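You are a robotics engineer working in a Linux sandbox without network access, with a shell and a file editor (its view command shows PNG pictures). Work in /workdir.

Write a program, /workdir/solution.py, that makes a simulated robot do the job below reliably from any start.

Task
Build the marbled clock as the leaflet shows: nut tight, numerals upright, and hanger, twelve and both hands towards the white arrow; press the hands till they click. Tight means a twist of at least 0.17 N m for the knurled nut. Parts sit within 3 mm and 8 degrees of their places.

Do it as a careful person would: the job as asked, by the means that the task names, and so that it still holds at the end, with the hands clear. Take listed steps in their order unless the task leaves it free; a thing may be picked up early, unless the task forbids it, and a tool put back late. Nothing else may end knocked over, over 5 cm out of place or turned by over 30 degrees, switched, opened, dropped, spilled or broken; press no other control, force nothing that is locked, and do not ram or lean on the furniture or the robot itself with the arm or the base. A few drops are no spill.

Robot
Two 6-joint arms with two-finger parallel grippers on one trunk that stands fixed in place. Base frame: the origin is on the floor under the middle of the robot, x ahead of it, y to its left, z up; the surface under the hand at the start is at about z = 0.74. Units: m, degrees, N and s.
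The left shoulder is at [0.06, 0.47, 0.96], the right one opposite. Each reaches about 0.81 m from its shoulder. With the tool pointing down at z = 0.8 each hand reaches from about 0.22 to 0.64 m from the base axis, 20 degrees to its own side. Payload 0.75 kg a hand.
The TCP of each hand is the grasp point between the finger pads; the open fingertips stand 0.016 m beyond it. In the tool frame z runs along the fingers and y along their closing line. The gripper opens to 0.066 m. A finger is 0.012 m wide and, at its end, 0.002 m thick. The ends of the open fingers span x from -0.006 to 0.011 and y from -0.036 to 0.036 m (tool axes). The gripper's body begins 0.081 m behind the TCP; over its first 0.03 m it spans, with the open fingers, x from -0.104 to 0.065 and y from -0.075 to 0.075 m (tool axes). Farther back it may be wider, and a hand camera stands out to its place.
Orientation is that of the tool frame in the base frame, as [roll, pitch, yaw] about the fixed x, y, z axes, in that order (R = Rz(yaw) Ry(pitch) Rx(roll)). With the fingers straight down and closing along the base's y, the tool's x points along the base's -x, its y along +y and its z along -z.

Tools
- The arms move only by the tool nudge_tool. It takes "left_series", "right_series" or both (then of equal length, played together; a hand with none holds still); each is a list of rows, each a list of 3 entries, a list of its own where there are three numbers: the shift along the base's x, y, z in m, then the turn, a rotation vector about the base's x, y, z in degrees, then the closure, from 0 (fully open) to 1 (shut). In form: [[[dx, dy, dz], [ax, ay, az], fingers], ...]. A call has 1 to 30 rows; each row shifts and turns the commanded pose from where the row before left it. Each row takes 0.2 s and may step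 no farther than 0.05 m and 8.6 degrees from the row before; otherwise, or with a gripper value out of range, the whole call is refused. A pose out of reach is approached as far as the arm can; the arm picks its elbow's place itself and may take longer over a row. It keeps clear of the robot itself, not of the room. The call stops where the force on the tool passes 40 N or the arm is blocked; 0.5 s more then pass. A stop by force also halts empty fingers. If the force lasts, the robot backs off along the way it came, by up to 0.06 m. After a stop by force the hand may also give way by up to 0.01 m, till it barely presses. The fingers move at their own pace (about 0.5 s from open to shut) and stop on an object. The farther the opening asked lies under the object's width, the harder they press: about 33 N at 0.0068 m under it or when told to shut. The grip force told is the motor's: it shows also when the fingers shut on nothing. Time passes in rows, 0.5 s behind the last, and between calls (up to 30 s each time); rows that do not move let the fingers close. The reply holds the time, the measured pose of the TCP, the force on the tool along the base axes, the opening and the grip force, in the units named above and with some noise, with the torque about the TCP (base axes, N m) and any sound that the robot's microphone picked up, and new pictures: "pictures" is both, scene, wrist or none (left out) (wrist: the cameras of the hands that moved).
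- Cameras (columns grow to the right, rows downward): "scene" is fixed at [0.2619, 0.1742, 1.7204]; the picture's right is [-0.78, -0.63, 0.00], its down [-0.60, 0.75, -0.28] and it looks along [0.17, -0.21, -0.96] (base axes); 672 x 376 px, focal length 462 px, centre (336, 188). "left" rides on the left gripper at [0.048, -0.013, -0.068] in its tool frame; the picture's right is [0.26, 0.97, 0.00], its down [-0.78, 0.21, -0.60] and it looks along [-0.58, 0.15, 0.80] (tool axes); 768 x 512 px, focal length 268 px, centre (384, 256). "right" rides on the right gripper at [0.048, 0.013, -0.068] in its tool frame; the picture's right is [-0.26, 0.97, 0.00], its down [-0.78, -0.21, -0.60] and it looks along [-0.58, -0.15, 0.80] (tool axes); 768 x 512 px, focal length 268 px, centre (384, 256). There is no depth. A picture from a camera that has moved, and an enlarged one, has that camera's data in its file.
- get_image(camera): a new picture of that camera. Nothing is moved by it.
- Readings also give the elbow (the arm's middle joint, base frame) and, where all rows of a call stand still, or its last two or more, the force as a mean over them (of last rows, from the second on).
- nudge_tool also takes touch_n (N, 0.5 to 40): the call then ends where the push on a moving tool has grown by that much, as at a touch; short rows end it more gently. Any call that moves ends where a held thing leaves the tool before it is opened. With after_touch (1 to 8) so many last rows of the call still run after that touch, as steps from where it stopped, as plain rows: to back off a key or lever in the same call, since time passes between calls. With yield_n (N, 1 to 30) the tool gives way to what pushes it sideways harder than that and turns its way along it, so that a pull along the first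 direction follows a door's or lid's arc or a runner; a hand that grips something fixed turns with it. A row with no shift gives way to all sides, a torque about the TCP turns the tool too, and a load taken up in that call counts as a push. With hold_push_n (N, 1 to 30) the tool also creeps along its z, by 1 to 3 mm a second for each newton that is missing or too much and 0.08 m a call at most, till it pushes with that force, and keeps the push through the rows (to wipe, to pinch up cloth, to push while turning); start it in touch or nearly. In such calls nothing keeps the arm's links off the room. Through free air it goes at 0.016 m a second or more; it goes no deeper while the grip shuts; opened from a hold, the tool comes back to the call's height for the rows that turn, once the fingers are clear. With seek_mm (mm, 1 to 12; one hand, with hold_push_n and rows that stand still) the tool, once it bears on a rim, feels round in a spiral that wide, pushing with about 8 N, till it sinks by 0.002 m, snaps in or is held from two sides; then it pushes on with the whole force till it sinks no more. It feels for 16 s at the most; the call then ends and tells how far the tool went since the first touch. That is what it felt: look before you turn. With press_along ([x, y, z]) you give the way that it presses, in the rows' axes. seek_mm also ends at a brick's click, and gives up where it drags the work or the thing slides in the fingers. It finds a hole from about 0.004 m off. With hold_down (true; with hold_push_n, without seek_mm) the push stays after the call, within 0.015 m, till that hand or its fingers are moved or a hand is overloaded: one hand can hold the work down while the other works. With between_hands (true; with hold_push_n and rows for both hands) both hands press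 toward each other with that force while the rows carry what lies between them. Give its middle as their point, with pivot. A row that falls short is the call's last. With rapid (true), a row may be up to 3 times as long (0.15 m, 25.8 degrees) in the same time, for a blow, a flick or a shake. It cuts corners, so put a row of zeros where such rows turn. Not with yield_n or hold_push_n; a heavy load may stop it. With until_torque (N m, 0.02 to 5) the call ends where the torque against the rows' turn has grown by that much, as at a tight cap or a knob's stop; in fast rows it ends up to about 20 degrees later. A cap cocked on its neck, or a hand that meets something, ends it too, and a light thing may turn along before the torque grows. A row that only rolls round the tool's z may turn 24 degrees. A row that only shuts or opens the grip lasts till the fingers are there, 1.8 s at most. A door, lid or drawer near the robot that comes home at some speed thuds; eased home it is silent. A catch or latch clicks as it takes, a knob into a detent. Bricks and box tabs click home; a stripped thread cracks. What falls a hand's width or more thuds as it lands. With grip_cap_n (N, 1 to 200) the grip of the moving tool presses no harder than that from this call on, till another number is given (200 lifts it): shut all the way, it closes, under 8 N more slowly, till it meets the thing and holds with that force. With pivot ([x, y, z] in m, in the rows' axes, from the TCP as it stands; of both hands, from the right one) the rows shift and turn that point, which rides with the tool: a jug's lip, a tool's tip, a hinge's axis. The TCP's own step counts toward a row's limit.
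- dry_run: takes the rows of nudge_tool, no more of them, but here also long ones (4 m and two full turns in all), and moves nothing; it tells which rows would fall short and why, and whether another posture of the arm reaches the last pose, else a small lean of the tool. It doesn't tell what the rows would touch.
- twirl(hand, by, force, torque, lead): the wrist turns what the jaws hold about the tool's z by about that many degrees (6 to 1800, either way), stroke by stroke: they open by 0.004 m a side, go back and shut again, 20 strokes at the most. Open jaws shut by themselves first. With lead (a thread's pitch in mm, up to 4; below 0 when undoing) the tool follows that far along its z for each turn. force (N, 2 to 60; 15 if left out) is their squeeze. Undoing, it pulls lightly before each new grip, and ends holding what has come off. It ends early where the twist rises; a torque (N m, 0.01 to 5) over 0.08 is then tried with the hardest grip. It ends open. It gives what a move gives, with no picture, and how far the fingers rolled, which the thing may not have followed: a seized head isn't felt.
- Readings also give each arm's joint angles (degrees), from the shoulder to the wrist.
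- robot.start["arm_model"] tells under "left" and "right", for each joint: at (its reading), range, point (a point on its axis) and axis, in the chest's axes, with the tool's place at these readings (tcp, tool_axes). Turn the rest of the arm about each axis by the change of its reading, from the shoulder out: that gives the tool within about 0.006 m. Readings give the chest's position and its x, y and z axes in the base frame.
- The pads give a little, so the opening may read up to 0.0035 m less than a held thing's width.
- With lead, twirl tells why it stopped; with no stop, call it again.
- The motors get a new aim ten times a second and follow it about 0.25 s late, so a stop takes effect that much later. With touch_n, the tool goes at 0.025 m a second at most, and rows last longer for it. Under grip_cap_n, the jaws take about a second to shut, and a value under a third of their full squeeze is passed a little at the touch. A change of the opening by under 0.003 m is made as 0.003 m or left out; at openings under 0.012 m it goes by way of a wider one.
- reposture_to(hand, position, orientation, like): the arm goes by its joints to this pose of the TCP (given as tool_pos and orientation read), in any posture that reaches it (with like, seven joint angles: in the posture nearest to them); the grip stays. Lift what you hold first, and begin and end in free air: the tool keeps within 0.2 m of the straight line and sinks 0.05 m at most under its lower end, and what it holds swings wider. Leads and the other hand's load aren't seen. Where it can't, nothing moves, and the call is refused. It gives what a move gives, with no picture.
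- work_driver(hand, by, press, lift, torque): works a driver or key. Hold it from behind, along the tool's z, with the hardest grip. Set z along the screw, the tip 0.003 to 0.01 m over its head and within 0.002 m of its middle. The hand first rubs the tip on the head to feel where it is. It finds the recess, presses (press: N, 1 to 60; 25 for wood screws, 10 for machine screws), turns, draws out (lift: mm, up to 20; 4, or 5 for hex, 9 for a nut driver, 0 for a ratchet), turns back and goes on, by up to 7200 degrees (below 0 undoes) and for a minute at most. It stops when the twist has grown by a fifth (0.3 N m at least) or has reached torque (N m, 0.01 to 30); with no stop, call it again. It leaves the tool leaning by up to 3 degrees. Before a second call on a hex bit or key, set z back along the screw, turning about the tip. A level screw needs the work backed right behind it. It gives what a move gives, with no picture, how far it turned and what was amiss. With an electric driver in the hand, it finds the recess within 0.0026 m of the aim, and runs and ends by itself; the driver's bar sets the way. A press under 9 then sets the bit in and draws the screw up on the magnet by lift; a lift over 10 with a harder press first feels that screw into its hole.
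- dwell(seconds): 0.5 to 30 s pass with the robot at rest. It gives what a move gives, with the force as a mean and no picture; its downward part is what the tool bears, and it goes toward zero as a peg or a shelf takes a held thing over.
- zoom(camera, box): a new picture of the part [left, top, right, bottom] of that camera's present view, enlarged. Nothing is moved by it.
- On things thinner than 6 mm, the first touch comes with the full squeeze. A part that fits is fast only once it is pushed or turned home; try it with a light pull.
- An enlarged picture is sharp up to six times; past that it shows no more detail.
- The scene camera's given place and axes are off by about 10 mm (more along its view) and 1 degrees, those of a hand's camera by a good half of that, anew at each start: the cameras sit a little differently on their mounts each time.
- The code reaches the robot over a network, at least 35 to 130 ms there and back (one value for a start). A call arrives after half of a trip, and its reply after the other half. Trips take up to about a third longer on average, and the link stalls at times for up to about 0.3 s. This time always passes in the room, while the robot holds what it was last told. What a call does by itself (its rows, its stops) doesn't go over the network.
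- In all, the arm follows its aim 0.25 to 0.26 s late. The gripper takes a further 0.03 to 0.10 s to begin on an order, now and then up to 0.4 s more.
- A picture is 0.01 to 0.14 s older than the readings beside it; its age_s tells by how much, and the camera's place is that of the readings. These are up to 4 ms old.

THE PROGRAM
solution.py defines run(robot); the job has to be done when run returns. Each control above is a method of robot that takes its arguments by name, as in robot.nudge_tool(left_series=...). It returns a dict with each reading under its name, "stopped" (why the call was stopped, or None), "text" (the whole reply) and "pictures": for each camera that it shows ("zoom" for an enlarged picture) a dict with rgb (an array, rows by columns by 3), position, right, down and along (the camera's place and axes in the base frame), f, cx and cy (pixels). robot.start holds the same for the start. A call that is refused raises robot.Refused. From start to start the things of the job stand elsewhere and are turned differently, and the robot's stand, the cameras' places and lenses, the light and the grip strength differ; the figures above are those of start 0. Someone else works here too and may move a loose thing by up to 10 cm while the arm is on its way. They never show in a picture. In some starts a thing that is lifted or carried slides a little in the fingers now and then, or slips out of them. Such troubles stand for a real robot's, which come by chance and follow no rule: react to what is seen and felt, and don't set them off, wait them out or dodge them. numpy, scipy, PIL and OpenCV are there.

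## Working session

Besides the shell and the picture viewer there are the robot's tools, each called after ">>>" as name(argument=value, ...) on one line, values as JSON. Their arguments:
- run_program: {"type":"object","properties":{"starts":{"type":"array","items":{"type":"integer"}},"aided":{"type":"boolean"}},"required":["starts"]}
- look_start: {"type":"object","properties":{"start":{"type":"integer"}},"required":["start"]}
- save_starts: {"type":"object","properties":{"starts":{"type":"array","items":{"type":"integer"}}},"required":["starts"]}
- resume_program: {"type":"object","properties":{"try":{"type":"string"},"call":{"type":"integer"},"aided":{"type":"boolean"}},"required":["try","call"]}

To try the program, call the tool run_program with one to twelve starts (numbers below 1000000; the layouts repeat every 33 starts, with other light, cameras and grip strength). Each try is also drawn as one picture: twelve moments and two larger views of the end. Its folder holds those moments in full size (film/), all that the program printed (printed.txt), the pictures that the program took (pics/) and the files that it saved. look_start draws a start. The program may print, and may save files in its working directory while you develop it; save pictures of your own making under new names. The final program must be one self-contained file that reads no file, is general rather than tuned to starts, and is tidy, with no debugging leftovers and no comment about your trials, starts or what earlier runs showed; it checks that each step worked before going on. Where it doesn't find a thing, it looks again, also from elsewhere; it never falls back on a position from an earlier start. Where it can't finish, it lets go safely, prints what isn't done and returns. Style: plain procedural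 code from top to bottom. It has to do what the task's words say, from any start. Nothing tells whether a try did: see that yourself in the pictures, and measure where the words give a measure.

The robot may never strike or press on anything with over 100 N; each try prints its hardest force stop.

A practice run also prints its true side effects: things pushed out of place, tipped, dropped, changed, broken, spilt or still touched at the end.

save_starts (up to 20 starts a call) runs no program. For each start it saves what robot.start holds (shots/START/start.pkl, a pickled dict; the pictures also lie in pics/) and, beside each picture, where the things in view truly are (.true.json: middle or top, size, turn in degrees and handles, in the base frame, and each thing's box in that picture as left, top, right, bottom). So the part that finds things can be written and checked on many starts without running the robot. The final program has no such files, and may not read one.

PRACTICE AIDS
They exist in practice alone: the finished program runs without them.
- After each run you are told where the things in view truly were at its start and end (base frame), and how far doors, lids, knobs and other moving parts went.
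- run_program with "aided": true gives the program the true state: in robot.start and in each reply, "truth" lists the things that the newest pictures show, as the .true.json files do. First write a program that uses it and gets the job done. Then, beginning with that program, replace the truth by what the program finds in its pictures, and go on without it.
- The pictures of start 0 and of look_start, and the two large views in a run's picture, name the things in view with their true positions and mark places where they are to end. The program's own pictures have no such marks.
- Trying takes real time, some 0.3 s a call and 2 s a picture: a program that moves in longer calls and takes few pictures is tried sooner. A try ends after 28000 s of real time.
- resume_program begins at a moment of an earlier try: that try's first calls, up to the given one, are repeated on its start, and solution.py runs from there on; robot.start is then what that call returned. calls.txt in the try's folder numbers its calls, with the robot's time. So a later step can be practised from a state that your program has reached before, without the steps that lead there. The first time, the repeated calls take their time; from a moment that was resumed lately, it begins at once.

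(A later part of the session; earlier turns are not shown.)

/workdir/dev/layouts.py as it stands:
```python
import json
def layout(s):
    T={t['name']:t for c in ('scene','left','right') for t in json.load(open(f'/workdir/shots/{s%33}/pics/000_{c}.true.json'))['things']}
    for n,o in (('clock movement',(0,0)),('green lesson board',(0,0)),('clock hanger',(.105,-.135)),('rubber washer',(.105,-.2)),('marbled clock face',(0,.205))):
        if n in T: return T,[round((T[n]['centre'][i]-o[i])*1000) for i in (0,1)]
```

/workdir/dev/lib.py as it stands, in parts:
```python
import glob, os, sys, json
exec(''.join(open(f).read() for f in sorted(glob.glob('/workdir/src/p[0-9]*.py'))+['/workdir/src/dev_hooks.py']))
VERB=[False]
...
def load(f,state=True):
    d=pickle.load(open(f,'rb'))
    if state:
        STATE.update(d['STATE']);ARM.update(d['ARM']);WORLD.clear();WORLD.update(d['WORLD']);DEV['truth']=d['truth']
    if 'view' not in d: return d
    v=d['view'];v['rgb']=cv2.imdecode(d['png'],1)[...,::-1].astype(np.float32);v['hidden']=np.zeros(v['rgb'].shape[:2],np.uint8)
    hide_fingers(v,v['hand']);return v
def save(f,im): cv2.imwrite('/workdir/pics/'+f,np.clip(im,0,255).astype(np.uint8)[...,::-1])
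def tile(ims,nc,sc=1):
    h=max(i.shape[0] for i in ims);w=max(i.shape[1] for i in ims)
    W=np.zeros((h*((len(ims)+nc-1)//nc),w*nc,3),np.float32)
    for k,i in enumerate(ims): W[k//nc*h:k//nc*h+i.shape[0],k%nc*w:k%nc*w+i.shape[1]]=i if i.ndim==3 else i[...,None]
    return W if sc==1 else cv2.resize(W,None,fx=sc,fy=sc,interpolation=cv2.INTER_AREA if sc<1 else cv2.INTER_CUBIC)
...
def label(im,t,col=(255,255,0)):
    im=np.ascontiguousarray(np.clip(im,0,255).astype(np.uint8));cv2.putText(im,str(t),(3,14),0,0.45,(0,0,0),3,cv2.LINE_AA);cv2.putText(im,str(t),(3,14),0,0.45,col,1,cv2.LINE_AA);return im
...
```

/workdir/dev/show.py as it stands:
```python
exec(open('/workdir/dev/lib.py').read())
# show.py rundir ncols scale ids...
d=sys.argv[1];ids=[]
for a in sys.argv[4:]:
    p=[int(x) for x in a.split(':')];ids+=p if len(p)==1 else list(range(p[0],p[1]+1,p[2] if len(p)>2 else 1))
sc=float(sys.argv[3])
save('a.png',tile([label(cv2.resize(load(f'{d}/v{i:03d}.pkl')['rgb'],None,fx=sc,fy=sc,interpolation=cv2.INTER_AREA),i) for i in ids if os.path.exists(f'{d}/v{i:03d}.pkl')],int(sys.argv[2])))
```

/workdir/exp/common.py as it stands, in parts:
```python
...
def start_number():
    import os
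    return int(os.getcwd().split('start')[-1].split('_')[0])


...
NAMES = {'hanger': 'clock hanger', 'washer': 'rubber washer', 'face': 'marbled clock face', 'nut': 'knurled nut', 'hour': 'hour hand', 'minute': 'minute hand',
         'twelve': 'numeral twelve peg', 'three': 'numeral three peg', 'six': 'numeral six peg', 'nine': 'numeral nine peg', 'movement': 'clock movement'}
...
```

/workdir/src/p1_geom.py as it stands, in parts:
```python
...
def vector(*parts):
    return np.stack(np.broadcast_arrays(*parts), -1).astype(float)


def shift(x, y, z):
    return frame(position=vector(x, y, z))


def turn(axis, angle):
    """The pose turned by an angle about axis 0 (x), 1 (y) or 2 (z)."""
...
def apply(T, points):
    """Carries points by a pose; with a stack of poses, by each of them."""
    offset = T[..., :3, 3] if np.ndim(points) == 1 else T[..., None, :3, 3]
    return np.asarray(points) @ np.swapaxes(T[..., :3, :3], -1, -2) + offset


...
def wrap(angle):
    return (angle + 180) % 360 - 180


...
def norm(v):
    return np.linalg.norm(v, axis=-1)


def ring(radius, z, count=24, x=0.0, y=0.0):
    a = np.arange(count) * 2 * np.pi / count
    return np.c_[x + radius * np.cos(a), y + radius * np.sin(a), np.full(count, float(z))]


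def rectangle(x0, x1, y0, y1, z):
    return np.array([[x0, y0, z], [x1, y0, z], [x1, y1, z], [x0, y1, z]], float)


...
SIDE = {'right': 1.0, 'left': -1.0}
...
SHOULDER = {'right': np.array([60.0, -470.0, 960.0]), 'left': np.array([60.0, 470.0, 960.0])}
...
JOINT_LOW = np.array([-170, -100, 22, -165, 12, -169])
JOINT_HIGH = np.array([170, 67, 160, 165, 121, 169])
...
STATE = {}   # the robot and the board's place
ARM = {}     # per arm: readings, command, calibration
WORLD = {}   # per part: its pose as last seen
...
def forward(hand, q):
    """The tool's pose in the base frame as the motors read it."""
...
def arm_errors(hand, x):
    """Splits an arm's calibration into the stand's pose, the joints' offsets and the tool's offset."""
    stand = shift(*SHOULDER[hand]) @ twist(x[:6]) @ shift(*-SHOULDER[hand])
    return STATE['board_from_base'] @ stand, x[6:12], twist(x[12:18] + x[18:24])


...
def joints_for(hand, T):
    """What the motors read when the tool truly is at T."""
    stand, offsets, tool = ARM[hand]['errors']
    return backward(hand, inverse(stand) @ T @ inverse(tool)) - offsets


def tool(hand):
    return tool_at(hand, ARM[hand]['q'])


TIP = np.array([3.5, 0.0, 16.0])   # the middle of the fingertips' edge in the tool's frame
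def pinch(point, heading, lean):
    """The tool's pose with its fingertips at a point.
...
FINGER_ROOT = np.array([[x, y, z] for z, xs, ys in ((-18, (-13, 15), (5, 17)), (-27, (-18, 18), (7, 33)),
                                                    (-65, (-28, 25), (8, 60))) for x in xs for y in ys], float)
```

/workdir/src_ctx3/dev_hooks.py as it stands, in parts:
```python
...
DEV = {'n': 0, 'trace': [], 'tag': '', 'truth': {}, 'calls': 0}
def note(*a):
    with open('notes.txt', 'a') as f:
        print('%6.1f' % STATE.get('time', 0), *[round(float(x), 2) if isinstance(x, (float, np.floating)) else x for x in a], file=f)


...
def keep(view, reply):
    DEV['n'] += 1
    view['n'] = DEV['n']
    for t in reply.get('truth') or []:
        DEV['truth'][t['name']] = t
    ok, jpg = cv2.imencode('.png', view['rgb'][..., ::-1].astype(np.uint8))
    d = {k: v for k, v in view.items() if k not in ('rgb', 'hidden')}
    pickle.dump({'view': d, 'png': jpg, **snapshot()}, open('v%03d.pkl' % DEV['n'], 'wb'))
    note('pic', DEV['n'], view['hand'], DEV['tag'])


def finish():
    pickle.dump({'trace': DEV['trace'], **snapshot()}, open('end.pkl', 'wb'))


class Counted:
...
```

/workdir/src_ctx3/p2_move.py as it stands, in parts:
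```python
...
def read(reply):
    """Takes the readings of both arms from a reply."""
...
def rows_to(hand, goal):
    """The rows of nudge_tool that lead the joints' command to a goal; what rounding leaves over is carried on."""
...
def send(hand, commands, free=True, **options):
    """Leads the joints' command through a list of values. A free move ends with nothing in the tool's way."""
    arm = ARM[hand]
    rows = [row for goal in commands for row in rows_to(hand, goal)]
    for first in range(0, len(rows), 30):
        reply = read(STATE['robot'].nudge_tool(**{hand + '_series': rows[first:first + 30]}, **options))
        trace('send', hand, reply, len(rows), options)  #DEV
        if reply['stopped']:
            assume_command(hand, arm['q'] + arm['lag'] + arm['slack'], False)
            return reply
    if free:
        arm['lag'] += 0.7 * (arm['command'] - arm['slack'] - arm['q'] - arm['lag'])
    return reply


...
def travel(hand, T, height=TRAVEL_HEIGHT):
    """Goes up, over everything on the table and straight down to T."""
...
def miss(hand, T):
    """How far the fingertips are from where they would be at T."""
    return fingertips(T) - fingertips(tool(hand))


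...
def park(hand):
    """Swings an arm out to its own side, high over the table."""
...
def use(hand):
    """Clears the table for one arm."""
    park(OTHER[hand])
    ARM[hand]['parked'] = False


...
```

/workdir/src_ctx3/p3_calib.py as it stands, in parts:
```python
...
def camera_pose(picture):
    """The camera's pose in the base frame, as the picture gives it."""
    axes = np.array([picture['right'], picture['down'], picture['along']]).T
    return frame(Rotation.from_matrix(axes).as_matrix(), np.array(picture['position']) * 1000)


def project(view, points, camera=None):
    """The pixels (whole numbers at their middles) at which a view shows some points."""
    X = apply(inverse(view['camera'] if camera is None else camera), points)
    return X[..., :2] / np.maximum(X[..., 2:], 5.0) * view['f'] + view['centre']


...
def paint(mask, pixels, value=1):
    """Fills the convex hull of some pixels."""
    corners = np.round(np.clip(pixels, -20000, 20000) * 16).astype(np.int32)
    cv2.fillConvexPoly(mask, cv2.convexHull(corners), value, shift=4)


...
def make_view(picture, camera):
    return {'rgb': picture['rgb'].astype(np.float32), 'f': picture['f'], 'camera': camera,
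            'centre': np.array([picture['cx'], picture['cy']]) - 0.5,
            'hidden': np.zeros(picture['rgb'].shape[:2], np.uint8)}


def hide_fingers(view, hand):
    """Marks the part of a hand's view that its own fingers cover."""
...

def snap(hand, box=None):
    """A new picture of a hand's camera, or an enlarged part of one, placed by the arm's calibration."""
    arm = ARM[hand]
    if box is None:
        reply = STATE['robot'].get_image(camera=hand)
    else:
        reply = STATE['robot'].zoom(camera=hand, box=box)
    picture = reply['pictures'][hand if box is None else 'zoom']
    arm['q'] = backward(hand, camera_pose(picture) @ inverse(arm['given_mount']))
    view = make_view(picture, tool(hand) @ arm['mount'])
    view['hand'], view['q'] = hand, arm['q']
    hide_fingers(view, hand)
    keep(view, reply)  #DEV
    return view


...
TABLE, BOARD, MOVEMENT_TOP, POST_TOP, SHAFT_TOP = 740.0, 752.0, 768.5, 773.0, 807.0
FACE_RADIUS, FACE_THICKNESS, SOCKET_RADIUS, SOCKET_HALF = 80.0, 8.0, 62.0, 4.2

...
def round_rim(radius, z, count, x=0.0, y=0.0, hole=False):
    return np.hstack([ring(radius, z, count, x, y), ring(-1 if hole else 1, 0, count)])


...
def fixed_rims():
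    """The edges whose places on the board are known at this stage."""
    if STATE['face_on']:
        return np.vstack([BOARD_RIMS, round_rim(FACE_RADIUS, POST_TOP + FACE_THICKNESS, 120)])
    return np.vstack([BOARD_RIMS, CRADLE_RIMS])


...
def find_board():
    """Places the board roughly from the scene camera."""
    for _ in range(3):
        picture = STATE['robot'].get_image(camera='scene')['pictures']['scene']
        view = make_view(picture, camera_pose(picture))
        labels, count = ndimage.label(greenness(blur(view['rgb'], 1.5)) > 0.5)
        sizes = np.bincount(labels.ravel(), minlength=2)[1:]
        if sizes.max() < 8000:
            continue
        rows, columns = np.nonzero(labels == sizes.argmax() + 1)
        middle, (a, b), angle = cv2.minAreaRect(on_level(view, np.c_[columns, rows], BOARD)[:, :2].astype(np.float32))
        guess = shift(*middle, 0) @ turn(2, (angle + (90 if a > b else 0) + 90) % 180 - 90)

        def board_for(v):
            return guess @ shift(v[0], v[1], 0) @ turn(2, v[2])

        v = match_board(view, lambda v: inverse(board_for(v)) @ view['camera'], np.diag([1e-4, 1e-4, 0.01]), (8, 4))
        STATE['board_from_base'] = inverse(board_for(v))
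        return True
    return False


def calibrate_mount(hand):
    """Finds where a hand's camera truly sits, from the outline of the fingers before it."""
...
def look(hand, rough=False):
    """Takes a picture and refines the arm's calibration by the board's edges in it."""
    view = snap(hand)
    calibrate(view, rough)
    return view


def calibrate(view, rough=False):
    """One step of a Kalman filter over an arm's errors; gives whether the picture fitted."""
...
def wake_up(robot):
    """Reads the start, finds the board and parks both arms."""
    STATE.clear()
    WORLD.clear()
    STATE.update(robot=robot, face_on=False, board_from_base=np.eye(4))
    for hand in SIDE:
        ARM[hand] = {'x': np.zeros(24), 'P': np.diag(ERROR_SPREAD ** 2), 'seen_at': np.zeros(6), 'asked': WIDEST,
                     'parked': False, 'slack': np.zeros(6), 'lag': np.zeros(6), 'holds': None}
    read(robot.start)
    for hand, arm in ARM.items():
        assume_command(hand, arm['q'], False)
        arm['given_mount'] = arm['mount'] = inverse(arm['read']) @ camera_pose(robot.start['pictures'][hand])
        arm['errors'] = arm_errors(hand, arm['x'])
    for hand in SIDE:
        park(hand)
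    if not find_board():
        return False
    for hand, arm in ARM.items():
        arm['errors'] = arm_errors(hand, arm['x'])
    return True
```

View /workdir/pics/a.png

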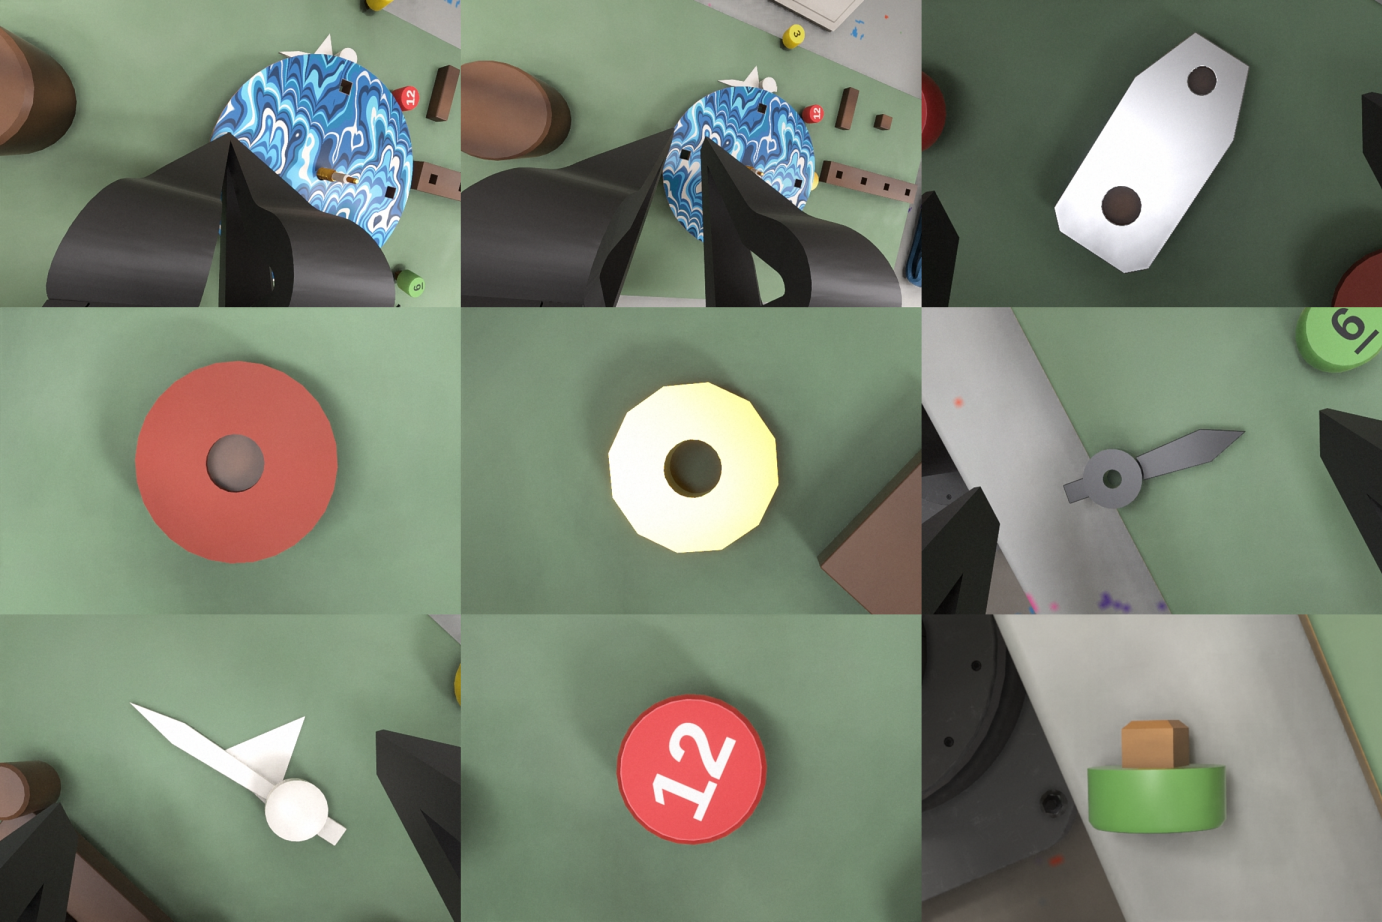

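```bash
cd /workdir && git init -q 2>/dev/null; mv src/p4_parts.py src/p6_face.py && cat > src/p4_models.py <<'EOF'


# ---------------------------------------------------------------- the parts, and what stands in the way

def prism(corners, low, high):
    """A convex body whose outline is mirrored about its x axis."""
    return np.array([[x, side * y, z] for z in (low, high) for x, y in corners for side in (1, -1)], float)


def drum(radius, low, high, count=48, x=0.0, y=0.0):
    return np.vstack([ring(radius, low, count, x, y), ring(radius, high, count, x, y)])


def part(kind, colour, radius, half, bodies, holes=()):
    """A part's origin is the middle of what the fingers take: so wide in radius and so high in half."""
    return {'kind': kind, 'colour': colour, 'radius': radius, 'half': half, 'bodies': bodies, 'holes': holes}


def peg(colour):
    head = np.vstack([drum(10.5, -4.5, 3.7), ring(9.7, 4.5, 48)])
    stem = np.vstack([prism([(-4, 4), (4, 4)], -10, -4.5), rectangle(-2.5, 2.5, -2.5, 2.5, -11.5)])
    return part('peg', colour, 10.5, 4.5, [head, stem])


def pointer(colour, half, blade, holes):
    tail = [(-14, 3), (-5, 3)]
    return part('pointer', colour, 8.5, half,
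                [drum(8.5, -half, half), prism(tail, -half, 2 - half), prism(blade, -half, 2 - half)], holes)


PARTS = {
    'hanger': part('plate', 'steel', 13, 1, [prism([(-13, 9), (-9, 13), (26, 13), (41, 7)], -1, 1)],
                   [(0, 4.6), (33, 3.2)]),
    'washer': part('ring', 'red', 15, 1.5, [drum(15, -1.5, 1.5)], [(0, 4.3)]),
    'nut': part('ring', 'brass', 12.3, 4.5, [drum(12.5, -4.5, 4.5, 12)], [(0, 4.2)]),
    'twelve': peg('red'), 'three': peg('yellow'), 'six': peg('green'), 'nine': peg('orange'),
    'hour': pointer('black', 4, [(5, 3.2), (30, 5), (42, 0)], [(0, 2.7)]),
    'minute': pointer('white', 5.5, [(5, 2.4), (42.5, 3.5), (60, 0)], []),
    'face': part('face', 'blue', FACE_RADIUS, 4, [drum(FACE_RADIUS, -FACE_THICKNESS, 0)]),
}

FIXTURES = (
    [rectangle(-160, 160, -300, 300, BOARD), rectangle(-45, 45, -45, 45, 765), rectangle(-28, 28, -28, 28, 769),
     ring(4, 794), ring(2.6, SHAFT_TOP), rectangle(6, 34, -284, -123, 762), ring(37, 782, 24, 0, 205),
     rectangle(85, 125, -142, -128, 759), rectangle(98, 112, -207, -193, 759),
     rectangle(-145, 105, -560, -335, 790), rectangle(130, 450, -600, -330, 830), rectangle(-300, 400, 325, 640, 810)]
    + [ring(8, POST_TOP, 12, x, y) for x in (-46.5, 46.5) for y in (-46.5, 46.5)]
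    + [rectangle(235 + 0.44 * h, 500, -280, 210, TABLE + h + 15) for h in range(0, 270, 15)])
MAP_CORNER = np.array([-450, -650])


def bodies_at(name, T):
    return [apply(T, body) for body in PARTS[name]['bodies']]


def height_map(without=()):
    """The height of whatever stands on the table, mm by mm."""
    heights = np.full((1300, 1000), TABLE, np.float32)
    bodies = FIXTURES + [body for name, T in WORLD.items() if name not in without for body in bodies_at(name, T)]
    for body in sorted(bodies, key=lambda body: body[:, 2].max()):
        paint(heights, body[:, :2] - MAP_CORNER, body[:, 2].max())
    return heights


def widened(heights, radius):
    return cv2.dilate(heights, cv2.getStructuringElement(cv2.MORPH_ELLIPSE, (2 * radius + 1, 2 * radius + 1)))


def height_under(heights, points):
    column, row = np.moveaxis(np.round(points[..., :2] - MAP_CORNER).astype(int), -1, 0)
    return heights[np.clip(row, 0, heights.shape[0] - 1), np.clip(column, 0, heights.shape[1] - 1)]


# ---------------------------------------------------------------- choosing poses of the tool

GRIPPER = np.array([[x, y, -81] for x in np.linspace(-104, 65, 8) for y in np.linspace(-75, 75, 7)]
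                   + [[x, y, -200] for x in (-60, 0, 60) for y in (-60, 0, 60)])
GRIPPER_CORNERS = np.array([TIP] + [[x, y, z] for x, width, z in ((-104, 25, -90), (-104, 25, -125), (-30, 75, -81),
                                                                   (65, 45, -81)) for y in (-width, width)])


def finger_points(shut, wide):
    """Points on the fingers' ends all the way between two openings, and on their roots."""
    ends = [[x, side * y, 16 - d] for d in (0, 3, 7, 12, 18, 26) for side in (1, -1)
            for x in np.linspace(-1.5 - 0.344 * d, 8.43 + 0.196 * d, 3)
            for y in (shut / 2 + 1, wide / 2 + 1.59 + 0.449 * d)]
    roots = [(FINGER_ROOT + [0, wide / 2, 0]) * [1, side, 1] for side in (1, -1)]
    return np.array(ends), np.vstack(roots)


def effort(hand, T):
    """How badly some tool poses suit an arm: stretched it aims poorly; out of its reach this is infinite."""
    q = joints_for(hand, T)
    margin = np.minimum(q - JOINT_LOW, JOINT_HIGH - q)[..., [0, 1, 3, 4, 5]].min(-1)
    elbow = q[..., 2] + min(0, ARM[hand]['x'][8])
    corners = apply(forward(hand, q), GRIPPER_CORNERS)
    off_stand = np.maximum(corners[..., 0] - 192, corners[..., 2] - 851).min(-1) > 0
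    off_shoulder = norm(corners[..., :2] - SHOULDER[hand][:2]).min(-1) > 190
    cost = (np.maximum(70 - elbow, 0) / 22) ** 2 + (np.maximum(14 - margin, 0) / 10) ** 2
    return np.where((margin > 3) & (elbow > 33) & (q[..., 2] < 150) & off_stand & off_shoulder, cost, np.inf)


def viewpoints(point, height, sideways=(0,), hands=tuple(SIDE), heading=None):
    """An arm and its poses, side by side with the fingertips at a height, for looking down at a point."""
    headings, leans = (a.ravel() for a in np.meshgrid(np.arange(0, 360, 10.0), (20, 30, 40, 50)))
    back = 40 + (leans - 30) * 2.5
    T = np.array([shift(*point[:2], height) @ turn(2, headings) @ pinch(vector(-back, y, 0), 0, leans)
                  for y in sideways])
    clear = (apply(T, GRIPPER)[..., 2] - height_under(height_map(), apply(T, GRIPPER))).min(-1) > 30
    choices = []
    for hand in hands:
        cost = np.where(clear, effort(hand, T), np.inf).max(0) + ((leans - 30) / 15) ** 2 + 0.7 * ARM[hand]['parked']
        if heading is None:
            cost += abs(joints_for(hand, T[0]) - ARM[hand]['q']).max(-1) / 150
        else:
            cost += abs(wrap(headings - heading)) / 30
        choices.append((cost.min(), hand, T[:, cost.argmin()]))
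    cost, hand, poses = min(choices, key=lambda choice: choice[0])
    return hand, list(poses) if np.isfinite(cost) else []


def calibrate_arm(hand):
    """Finds the camera's seat on the hand, then the arm's errors from a few views of the board."""
    use(hand)
    side = SIDE[hand]

    def visit(x, y, height, heading):
        for T in viewpoints((x, y * side), height, hands=[hand], heading=heading * side)[1]:
            travel(hand, T)

    for place in ((-50, -100, 900, 0), (100, -100, 880, 40), (-60, -230, 880, -40), (100, 60, 880, 0)):
        visit(*place)
        if calibrate_mount(hand):
            break
    for place in ((-20, -60, 990, 0), (0, -100, 1020, 30), (0, 0, 960, -30)):
        visit(*place)
        if calibrate(snap(hand), rough=True):
            break
    else:
        return False
    for place in ((0, -40, 900, 90), (30, 0, 860, -20)):
        visit(*place)
        look(hand)
    return True


def zoom_on(hand, points):
    """An enlarged picture of some points, as the hand's camera sees them now."""
    pixels = project(dict(ARM[hand]['lens'], camera=tool(hand) @ ARM[hand]['mount']), points)
    low, high = pixels.min(0), pixels.max(0)
    k = np.clip(((high - low) / [3, 2]).max() * 1.25 + 6, 43, 255)
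    middle = np.clip((low + high) / 2, [1.5 * k, k], [768 - 1.5 * k, 512 - k])
    return snap(hand, [int(v) for v in np.r_[middle - [1.5 * k, k], middle + [1.5 * k, k]]])
EOF
python3 - <<'EOF'
s=open('/workdir/src/p3_calib.py').read()
s=s.replace('''        arm['errors'] = arm_errors(hand, arm['x'])
    for hand in SIDE:
        park(hand)''','''        arm['errors'] = arm_errors(hand, arm['x'])
        arm['lens'] = {'f': robot.start['pictures'][hand]['f'], 'centre': np.array([383.5, 255.5])}
    for hand in SIDE:
        park(hand)''')
s=s.replace('''def snap(hand, box=None):''','''def scene_view(box=None):
    """A new picture of the fixed camera, or an enlarged part of one."""
    if box is None:
        reply = STATE['robot'].get_image(camera='scene')
    else:
        reply = STATE['robot'].zoom(camera='scene', box=box)
    picture = reply['pictures']['scene' if box is None else 'zoom']
    view = make_view(picture, STATE['board_from_base'] @ camera_pose(picture))
    view['hand'] = 'scene'  #DEV
    keep(view, reply)  #DEV
    return view


def snap(hand, box=None):''')
s=s.replace('''        picture = STATE['robot'].get_image(camera='scene')['pictures']['scene']
        view = make_view(picture, camera_pose(picture))
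''','''        view = scene_view()
''')
s=s.replace("round_rim(FACE_RADIUS, POST_TOP + FACE_THICKNESS, 120)","round_rim(FACE_RADIUS, FACE_TOP, 120)").replace("FACE_RADIUS, FACE_THICKNESS, SOCKET_RADIUS, SOCKET_HALF = 80.0, 8.0, 62.0, 4.2","FACE_RADIUS, FACE_THICKNESS, FACE_TOP, SOCKET_RADIUS, SOCKET_HALF = 80.0, 8.0, 782.0, 62.0, 4.2")
open('/workdir/src/p3_calib.py','w').write(s)
s=open('/workdir/src/p2_move.py').read()
s=s.replace('''    if free:
        arm['lag'] += 0.7 * (arm['command'] - arm['slack'] - arm['q'] - arm['lag'])
''','''    behind = arm['command'] - arm['slack'] - arm['q'] - arm['lag']
    if free and abs(behind).max() < 3:
        arm['lag'] += 0.7 * behind
    elif free:
        note('BEHIND', hand, behind, arm['q'])  #DEV
        arm['in_step'] = False
''')
s=s.replace("for goal in commands for row in rows_to(hand, goal)]","for goal in commands for row in rows_to(hand, np.clip(goal, JOINT_LOW, JOINT_HIGH))]")
open('/workdir/src/p2_move.py','w').write(s)
s=open('/workdir/dev/lib.py').read()
s=s.replace("    hide_fingers(v,v['hand']);return v","    if v['hand']!='scene': hide_fingers(v,v['hand'])\n    v['truth']=d['truth'];return v")
open('/workdir/dev/lib.py','w').write(s)
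s=open('/workdir/src/dev_hooks.py').read()
s=s.replace("    view['n'] = DEV['n']\n","    view['n'], view['tag'] = DEV['n'], DEV['tag']\n")
open('/workdir/src/dev_hooks.py','w').write(s)
EOF
cat > exp/e11.py <<'EOF'


def run(robot):
    wake_up(Counted(robot))
    whole = scene_view()
    for x in (-95, 120):
        for y in (-210, 0, 210):
            u, v = project(whole, np.array([x, y, BOARD]))
            u, v = np.clip(u, 112, 560), np.clip(v, 63, 313)
            DEV['tag'] = 'tile'
            scene_view([int(u - 112), int(v - 63), int(u + 112), int(v + 63)])
    DEV['tag'] = 'boot'
    for hand in ('left', 'right'):
        note('arm', hand, calibrate_arm(hand))
    for name in ('hanger', 'washer', 'nut', 'twelve', 'three', 'six', 'nine', 'hour', 'minute'):
        if NAMES[name] not in DEV['truth']:
            note('unseen', name); continue
        p = centre(name)
        hand, poses = viewpoints(p, 850, (-55, 55))
        if not poses: note('no view', name, p)
        use(hand)
        for T in poses:
            travel(hand, T)
            DEV['tag'] = 'wide_' + name
            view = snap(hand); ok = calibrate(view)
            DEV['tag'] = 'zoom_' + name
            zoom_on(hand, centre(name) + ring(45 if name in ('hanger', 'hour', 'minute') else 22, 0))
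            note(name, hand, ok, ARM[hand]['q'], miss(hand, T))
    finish()
EOF
cat >> exp/common.py <<'EOF'


def centre(name):
    ns = {}
    exec(open('/workdir/dev/layouts.py').read(), ns)
    return np.array(DEV['truth'][NAMES[name]]['centre']) * 1000 - [*ns['layout'](start_number())[1], 0]
EOF
./build.sh "exp/common.py exp/e11.py"; df -h /workdir | tail -1
```

```text
/dev/vda        252G  2.5G   79G   4% /
```

>>> run_program(starts=[34,60], aided=true)

```text
start 34: the program ran to its end; ended at 156 s after 94 calls; force stops 0; side effects: none; picture: runs/025_start34/film.png
truly, at the start (base frame, m): clock hanger middle [0.555, 0.065, 0.761], turned -90.0 degrees; rubber washer middle [0.555, 0.0, 0.761], turned 90.0 degrees; marbled clock face middle [0.45, 0.405, 0.786], turned -65.0 degrees; numeral twelve peg middle [0.546, 0.241, 0.76], turned 57.0 degrees; numeral three peg middle [0.551, 0.182, 0.76], turned 39.0 degrees; numeral six peg middle [0.511, -0.062, 0.76], turned -152.0 degrees; numeral nine peg middle [0.297, -0.019, 0.76], turned 50.0 degrees; knurled nut middle [0.622, 0.077, 0.752], turned -68.0 degrees; hour hand middle [0.408, -0.068, 0.756], turned 34.0 degrees; minute hand middle [0.49, 0.289, 0.757], turned 143.0 degrees; folded paint shirt middle [0.43, -0.235, 0.771], turned -89.0 degrees; folded paint shirt middle [0.44, -0.231, 0.75], turned -91.0 degrees; clock movement middle [0.45, 0.2, 0.78], turned -90.0 degrees; green lesson board middle [0.45, 0.2, 0.761], turned -90.0 degrees; thin pin middle [0.336, 0.585, 0.774], turned 90.0 degrees; thick pin middle [0.374, 0.585, 0.774], turned 90.0 degrees
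truly, at the end (base frame, m): clock hanger middle [0.555, 0.065, 0.761], turned -90.0 degrees; rubber washer middle [0.555, 0.0, 0.761], turned 90.0 degrees; marbled clock face middle [0.45, 0.405, 0.786], turned -65.0 degrees; numeral twelve peg middle [0.546, 0.241, 0.76], turned 57.0 degrees; numeral three peg middle [0.551, 0.182, 0.76], turned 39.0 degrees; numeral six peg middle [0.511, -0.062, 0.76], turned -152.0 degrees; numeral nine peg middle [0.297, -0.019, 0.76], turned 50.0 degrees; knurled nut middle [0.622, 0.077, 0.752], turned -68.0 degrees; minute hand middle [0.49, 0.289, 0.757], turned 143.0 degrees; clock movement middle [0.45, 0.2, 0.78], turned -90.0 degrees; green lesson board middle [0.45, 0.2, 0.761], turned -90.0 degrees; thick pin middle [0.415, 0.586, 0.774], turned 90.0 degrees; pin block middle [0.395, 0.605, 0.753], turned -90.0 degrees; clamp knob middle [0.535, 0.605, 0.749], turned 90.0 degrees; leaflet middle [0.76, 0.234, 0.873], turned -95.0 degrees; folded paint shirt middle [0.43, -0.235, 0.771], turned -89.0 degrees

start 60: the program crashed; ended at 45 s after 37 calls; force stops 0; side effects: none; picture: runs/025_start60/film.png
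truly, at the start (base frame, m): clock hanger middle [0.605, -0.035, 0.761], turned -90.0 degrees; rubber washer middle [0.605, -0.1, 0.761], turned 90.0 degrees; marbled clock face middle [0.5, 0.305, 0.786], turned -65.0 degrees; numeral twelve peg middle [0.444, 0.112, 0.76], turned -150.0 degrees; numeral three peg middle [0.431, 0.159, 0.76], turned -24.0 degrees; numeral six peg middle [0.553, -0.124, 0.76], turned -129.0 degrees; numeral nine peg middle [0.403, -0.14, 0.76], turned 44.0 degrees; knurled nut middle [0.448, -0.121, 0.756], turned 36.0 degrees; hour hand middle [0.369, 0.102, 0.756], turned 150.0 degrees; minute hand middle [0.471, 0.021, 0.757], turned 119.0 degrees; thin pin middle [0.386, 0.485, 0.774], turned 90.0 degrees; clock movement middle [0.5, 0.1, 0.78], turned -90.0 degrees; thick pin middle [0.424, 0.486, 0.774], turned 90.0 degrees; green lesson board middle [0.5, 0.1, 0.761], turned -90.0 degrees; thick pin middle [0.465, 0.486, 0.774], turned 90.0 degrees; thick pin middle [0.385, 0.524, 0.774], turned 90.0 degrees
truly, at the end (base frame, m): clock hanger middle [0.605, -0.035, 0.761], turned -90.0 degrees; rubber washer middle [0.605, -0.1, 0.761], turned 90.0 degrees; marbled clock face middle [0.5, 0.305, 0.786], turned -65.0 degrees; numeral twelve peg middle [0.444, 0.112, 0.76], turned -150.0 degrees; numeral three peg middle [0.431, 0.159, 0.76], turned -24.0 degrees; numeral six peg middle [0.553, -0.124, 0.76], turned -129.0 degrees; numeral nine peg middle [0.403, -0.14, 0.76], turned 44.0 degrees; knurled nut middle [0.448, -0.121, 0.756], turned 36.0 degrees; hour hand middle [0.369, 0.102, 0.756], turned 150.0 degrees; minute hand middle [0.471, 0.021, 0.757], turned 119.0 degrees; folded paint shirt middle [0.48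, -0.334, 0.771], turned -89.0 degrees; folded paint shirt middle [0.49, -0.33, 0.75], turned -91.0 degrees
Traceback (most recent call last):
  File "solution.py", line 1160, in run
    note('arm', hand, calibrate_arm(hand))
                      ~~~~~~~~~~~~~^^^^^^
  File "solution.py", line 894, in calibrate_arm
    use(hand)
    ~~~^^^^^^
  File "solution.py", line 362, in use
    park(OTHER[hand])
    ~~~~^^^^^^^^^^^^^
  File "solution.py", line 356, in park
    travel(hand, tool_at(hand, q), max(TRAVEL_HEIGHT + 40, min(fingertips(tool(hand))[2], 950)))
    ~~~~~~^^^^^^^^^^^^^^^^^^^^^^^^^^^^^^^^^^^^^^^^^^^^^^^^^^^^^^^^^^^^^^^^^^^^^^^^^^^^^^^^^^^^^^
  File "solution.py", line 311, in travel
    set_posture(hand, path[-1])
    ~~~~~~~~~~~^^^^^^^^^^^^^^^^
  File "solution.py", line 289, in set_posture
    reply = read(STATE['robot'].reposture_to(hand=hand, position=list(T[:3, 3] / 1000), orientation=list(orientation),
                 ~~~~~~~~~~~~~~~~~~~~~~~~~~~^^^^^^^^^^^^^^^^^^^^^^^^^^^^^^^^^^^^^^^^^^^^^^^^^^^^^^^^^^^^^^^^^^^^^^^^^^
  File "solution.py", line 1006, in call
    return getattr(self.robot, name)(**k)
           ~~~~~~~~~~~~~~~~~~~~~~~~~^^^^^
Refused: it found no way there; nothing moved
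```

```bash
cd /workdir && cut -c1-170 runs/025_start60/notes.txt | tail -22; echo; grep -v ' pic ' runs/025_start34/notes.txt | cut -c1-150; python3 dev/show.py runs/025_start34 4 .45 1 3:8 9:11 20:55:2
```

```text
  11.6 pic 7 scene tile
  11.6 pic 8 scene tile
  11.6 pic 9 scene tile
  11.6 pic 10 scene tile
  21.6 pic 11 left boot
  21.6 mount left [  0.86  -2.44 -12.87  -0.01  -0.    -0.04] 0.59 0.09
  25.1 pic 12 left boot
  25.1 mount left [  1.02  -3.95 -11.34   0.01  -0.    -0.03] 0.57 0.07
  28.9 pic 13 left boot
  28.9 mount left [  0.98  -3.93 -11.31   0.01  -0.    -0.05] 0.57 0.08
  31.1 BEHIND left [-17.68  18.24 -33.05 -17.22  -2.48 -46.87] [119.49  25.37  93.16 -12.27  86.4  -26.13]
  31.1 pic 14 left boot
  31.1 mount left [  0.89  -2.65 -12.65   0.01  -0.02  -0.06] 0.59 0.07
  32.5 BEHIND left [-17.67  18.19 -32.89 -17.17  -2.45 -46.84] [119.49  25.42  93.   -12.31  86.38 -26.15]
  35.9 BEHIND left [  8.96 -10.71   6.86   1.62   7.93   6.23] [110.43  33.9   67.09 -27.71  89.88 -67.  ]
  35.9 pic 15 left boot
  37.0 BEHIND left [  8.97 -10.71   6.85   1.59   7.85   6.24] [110.42  33.9   67.1  -27.67  89.96 -67.01]
  40.7 pic 16 left boot
  43.6 BEHIND left [ -2.88   9.97 -11.96   0.84   4.25   4.8 ] [117.04  23.92  73.95 -28.18  92.34 -70.81]
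  43.6 pic 17 left boot
  43.6 arm left False
  44.8 BEHIND left [ -2.87   9.9  -11.8    0.83   4.14   4.76] [117.03  23.99  73.79 -28.17  92.46 -70.76]

  21.7 mount left [ 7.24  3.02 -1.65  0.09  0.3  -0.06] 0.97 0.18
  24.5 calib left 252 0.87 [ 4.52  2.87 -2.85  1.36  0.78 -0.64] 0.67
  37.4 calib left 47 0.51 [ 1.49 -0.78 -3.59 -0.04 -0.18 -0.68] 1.89
  48.6 calib left 170 0.75 [0.96 4.71 2.75 0.66 0.17 0.14] 15.45
  48.6 arm left True
  63.7 mount right [ 2.49 -2.74 -3.1   0.16  0.   -0.21] 1.0 0.09
  66.6 calib right 226 0.81 [23.03 -2.49  2.77 -3.94 -1.17  4.16] 3.83
  84.3 calib right 220 0.75 [-0.68 -0.45 -0.7   0.29 -0.49 -0.96] 1.55
 100.5 calib right 183 0.75 [-0.66  0.02 -0.29 -0.07  0.04 -0.04] 0.52
 100.5 arm right True
 103.0 calib right 197 0.76 [ 0.11 -0.62  0.63 -0.27 -0.21 -0.13] 3.76
 103.0 hanger right True [  50.04   41.68   75.09  -30.65   24.12 -141.52] [-1.98  1.72  1.02]
 105.5 calib right 198 0.78 [-0.13 -0.08 -0.33 -0.03  0.06  0.04] 0.53
 105.5 hanger right True [  61.29   51.7    55.85  -33.12   36.89 -133.47] [ 2.54 -2.45  0.14]
 108.3 calib right 181 0.79 [ 0.69 -0.54  0.05 -0.09 -0.2  -0.11] 2.37
 108.3 washer right True [  43.35   41.18   71.49  -14.35   34.81 -161.24] [-3.87  2.2   0.97]
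 110.6 calib right 201 0.78 [-0.22 -0.28 -0.24 -0.03  0.04  0.  ] 0.47
 110.6 washer right True [  55.33   48.49   56.94  -19.89   44.9  -148.56] [ 3.93 -1.97 -2.61]
 120.2 calib left 93 0.9 [-0.53  1.91  2.96 -0.21  0.16  0.04] 9.03
 120.2 nut left True [  49.38   47.39   66.23  -35.91   41.63 -120.19] [ 7.62  0.09 15.41]
 122.9 calib left 116 0.73 [-0.24  0.66  2.04 -0.01 -0.17  0.12] 12.9
 122.9 nut left True [  37.97   35.22   87.25  -39.8    27.9  -122.26] [-3.02 -5.7   2.37]
 125.3 calib left 173 0.72 [-0.23 -0.7   0.52 -0.2  -0.05  0.16] 3.46
 125.3 twelve left True [  39.04   26.36   97.38  -30.16   36.57 -120.5 ] [-1.8  -2.22 -2.53]
 127.8 calib left 68 0.71 [-0.69  0.34 -0.34 -0.06  0.11  0.11] 2.32
 127.8 twelve left True [  26.22   17.33  112.75  -28.18   26.05 -131.77] [-0.95 -1.33 -3.51]
 130.5 calib left 158 0.7 [-0.41 -0.26  0.69 -0.31 -0.    0.11] 5.73
 130.5 three left True [  42.89   30.19   91.78  -26.17   36.53 -129.8 ] [ 2.3  -1.59  4.03]
 132.9 calib left 128 0.7 [-0.05  0.4   2.18 -0.44  0.04  0.19] 24.93
 132.9 three left True [  29.73   22.08  105.04  -21.51   26.63 -144.07] [ 0.06 -0.42 -0.8 ]
 136.4 calib left 72 0.76 [ 1.49 -0.12 -1.63  0.06  0.2  -0.  ] 9.89
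 136.4 six left True [  62.24   45.89   67.29  -33.23   37.49 -128.01] [ 2.25 -0.37  3.35]
 138.9 calib left 138 0.88 [ 0.23 -0.04  0.59 -0.07  0.09  0.17] 3.17
 138.9 six left True [  50.66   36.27   84.95  -32.7    25.02 -134.33] [-3.   -3.63  0.25]
 142.0 nine left False [  78.14   27.     96.35  -29.56   37.02 -122.22] [ 0.96 -0.81 -1.29]
 144.4 calib left 77 0.74 [ 0.86 -0.48 -0.4  -0.03  0.2   0.24] 5.34
 144.4 nine left True [  64.73   18.01  111.37  -27.75   26.34 -133.66] [-3.33 -0.23 -3.99]
 147.7 calib left 132 0.85 [ 0.55  0.41 -0.24 -0.14  0.2   0.14] 5.08
 147.7 hour left True [  67.03   40.97   72.45  -19.11   42.21 -142.57] [ 0.47 -3.98  5.14]
 149.9 calib left 100 0.94 [ 0.41  0.65  0.74 -0.27  0.14  0.12] 10.27
 149.9 hour left True [  55.21   33.87   84.39  -12.82   34.09 -157.17] [-1.87  0.66 -0.07]
 153.0 calib left 185 0.79 [-0.25 -0.39 -0.04  0.21 -0.02  0.03] 3.45
 153.0 minute left True [  40.94   18.83  110.3   -38.06   37.71 -102.21] [-0.44 -1.91 -2.56]
 155.5 calib left 170 0.76 [ 0.06  0.24  0.78  0.12 -0.27  0.07] 5.43
 155.5 minute left True [  28.18    7.4   127.81  -40.94   26.94 -108.57] [-0.77 -0.71 -3.3 ]
```

View /workdir/pics/a.png

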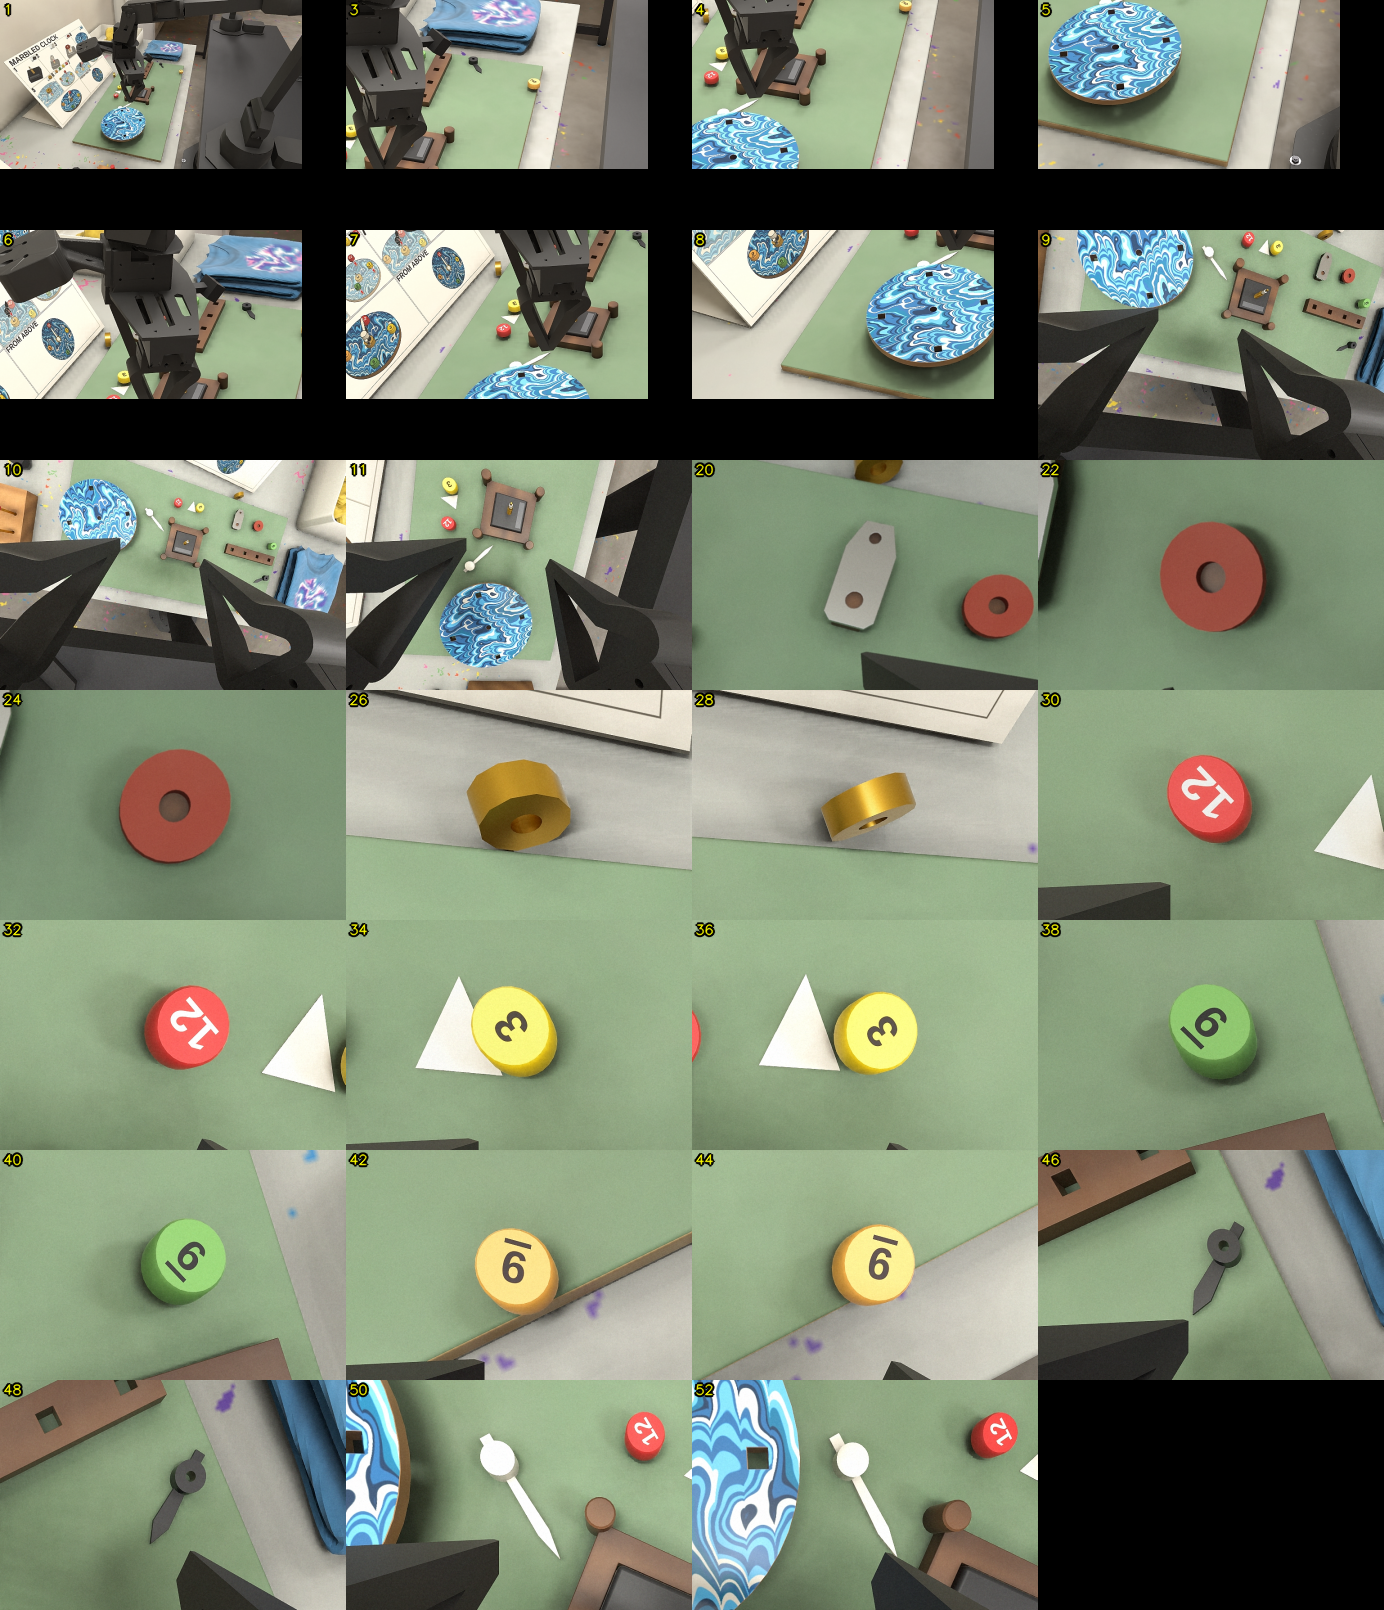

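```bash
cd /workdir && cat > /tmp/t.py <<'EOF'
exec(open('/workdir/dev/lib.py').read());exec(open('/workdir/dev/layouts.py').read())
import collections
D=collections.defaultdict(list)
for s in range(33):
    T,c=layout(s)
    for n,t in T.items():
        if any(k in n for k in ('numeral','hand','nut','hanger','washer','face','movement','board')): continue
        D[n].append(np.r_[np.array(t['centre'])*1000-[*c,0],t['yaw'],np.array(t['size'])*1000])
for n,v in D.items():
    v=np.array(v);print(n,len(v),v.min(0),v.max(0)[:4])
ims=[]
for s in list(range(36))+[66,67]:
    st=pickle.load(open(f'shots/{s}/start.pkl','rb'));p=st['pictures']['scene']
    ims.append(label(cv2.resize(p['rgb'],None,fx=.33,fy=.33,interpolation=cv2.INTER_AREA),s))
ims+=[cv2.resize(load('runs/025_start60/v00%d.pkl'%i)['rgb'],None,fx=.33,fy=.33,interpolation=cv2.INTER_AREA) for i in (1,)]
save('a.png',tile(ims,6))
EOF
python3 /tmp/t.py
```

```text
thin pin 31 [-114.  385.  774.   90.   12.   12.   61.] [  5. 426. 774.  90.]
thick pin 27 [-115.  385.  774.   90.   12.   12.   61.] [-35. 424. 774.  90.]
folded paint shirt 18 [ -20. -435.  750.  -91.  189.  229.   21.] [ -10. -430.  771.  -89.]
leaflet 2 [296. -38. 873. -88. 420. 193. 265.] [317. -34. 873. -88.]
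guide peg 2 [-76. 425. 765.  90.  16.  16.  43.] [-76. 425. 765.  90.]
```

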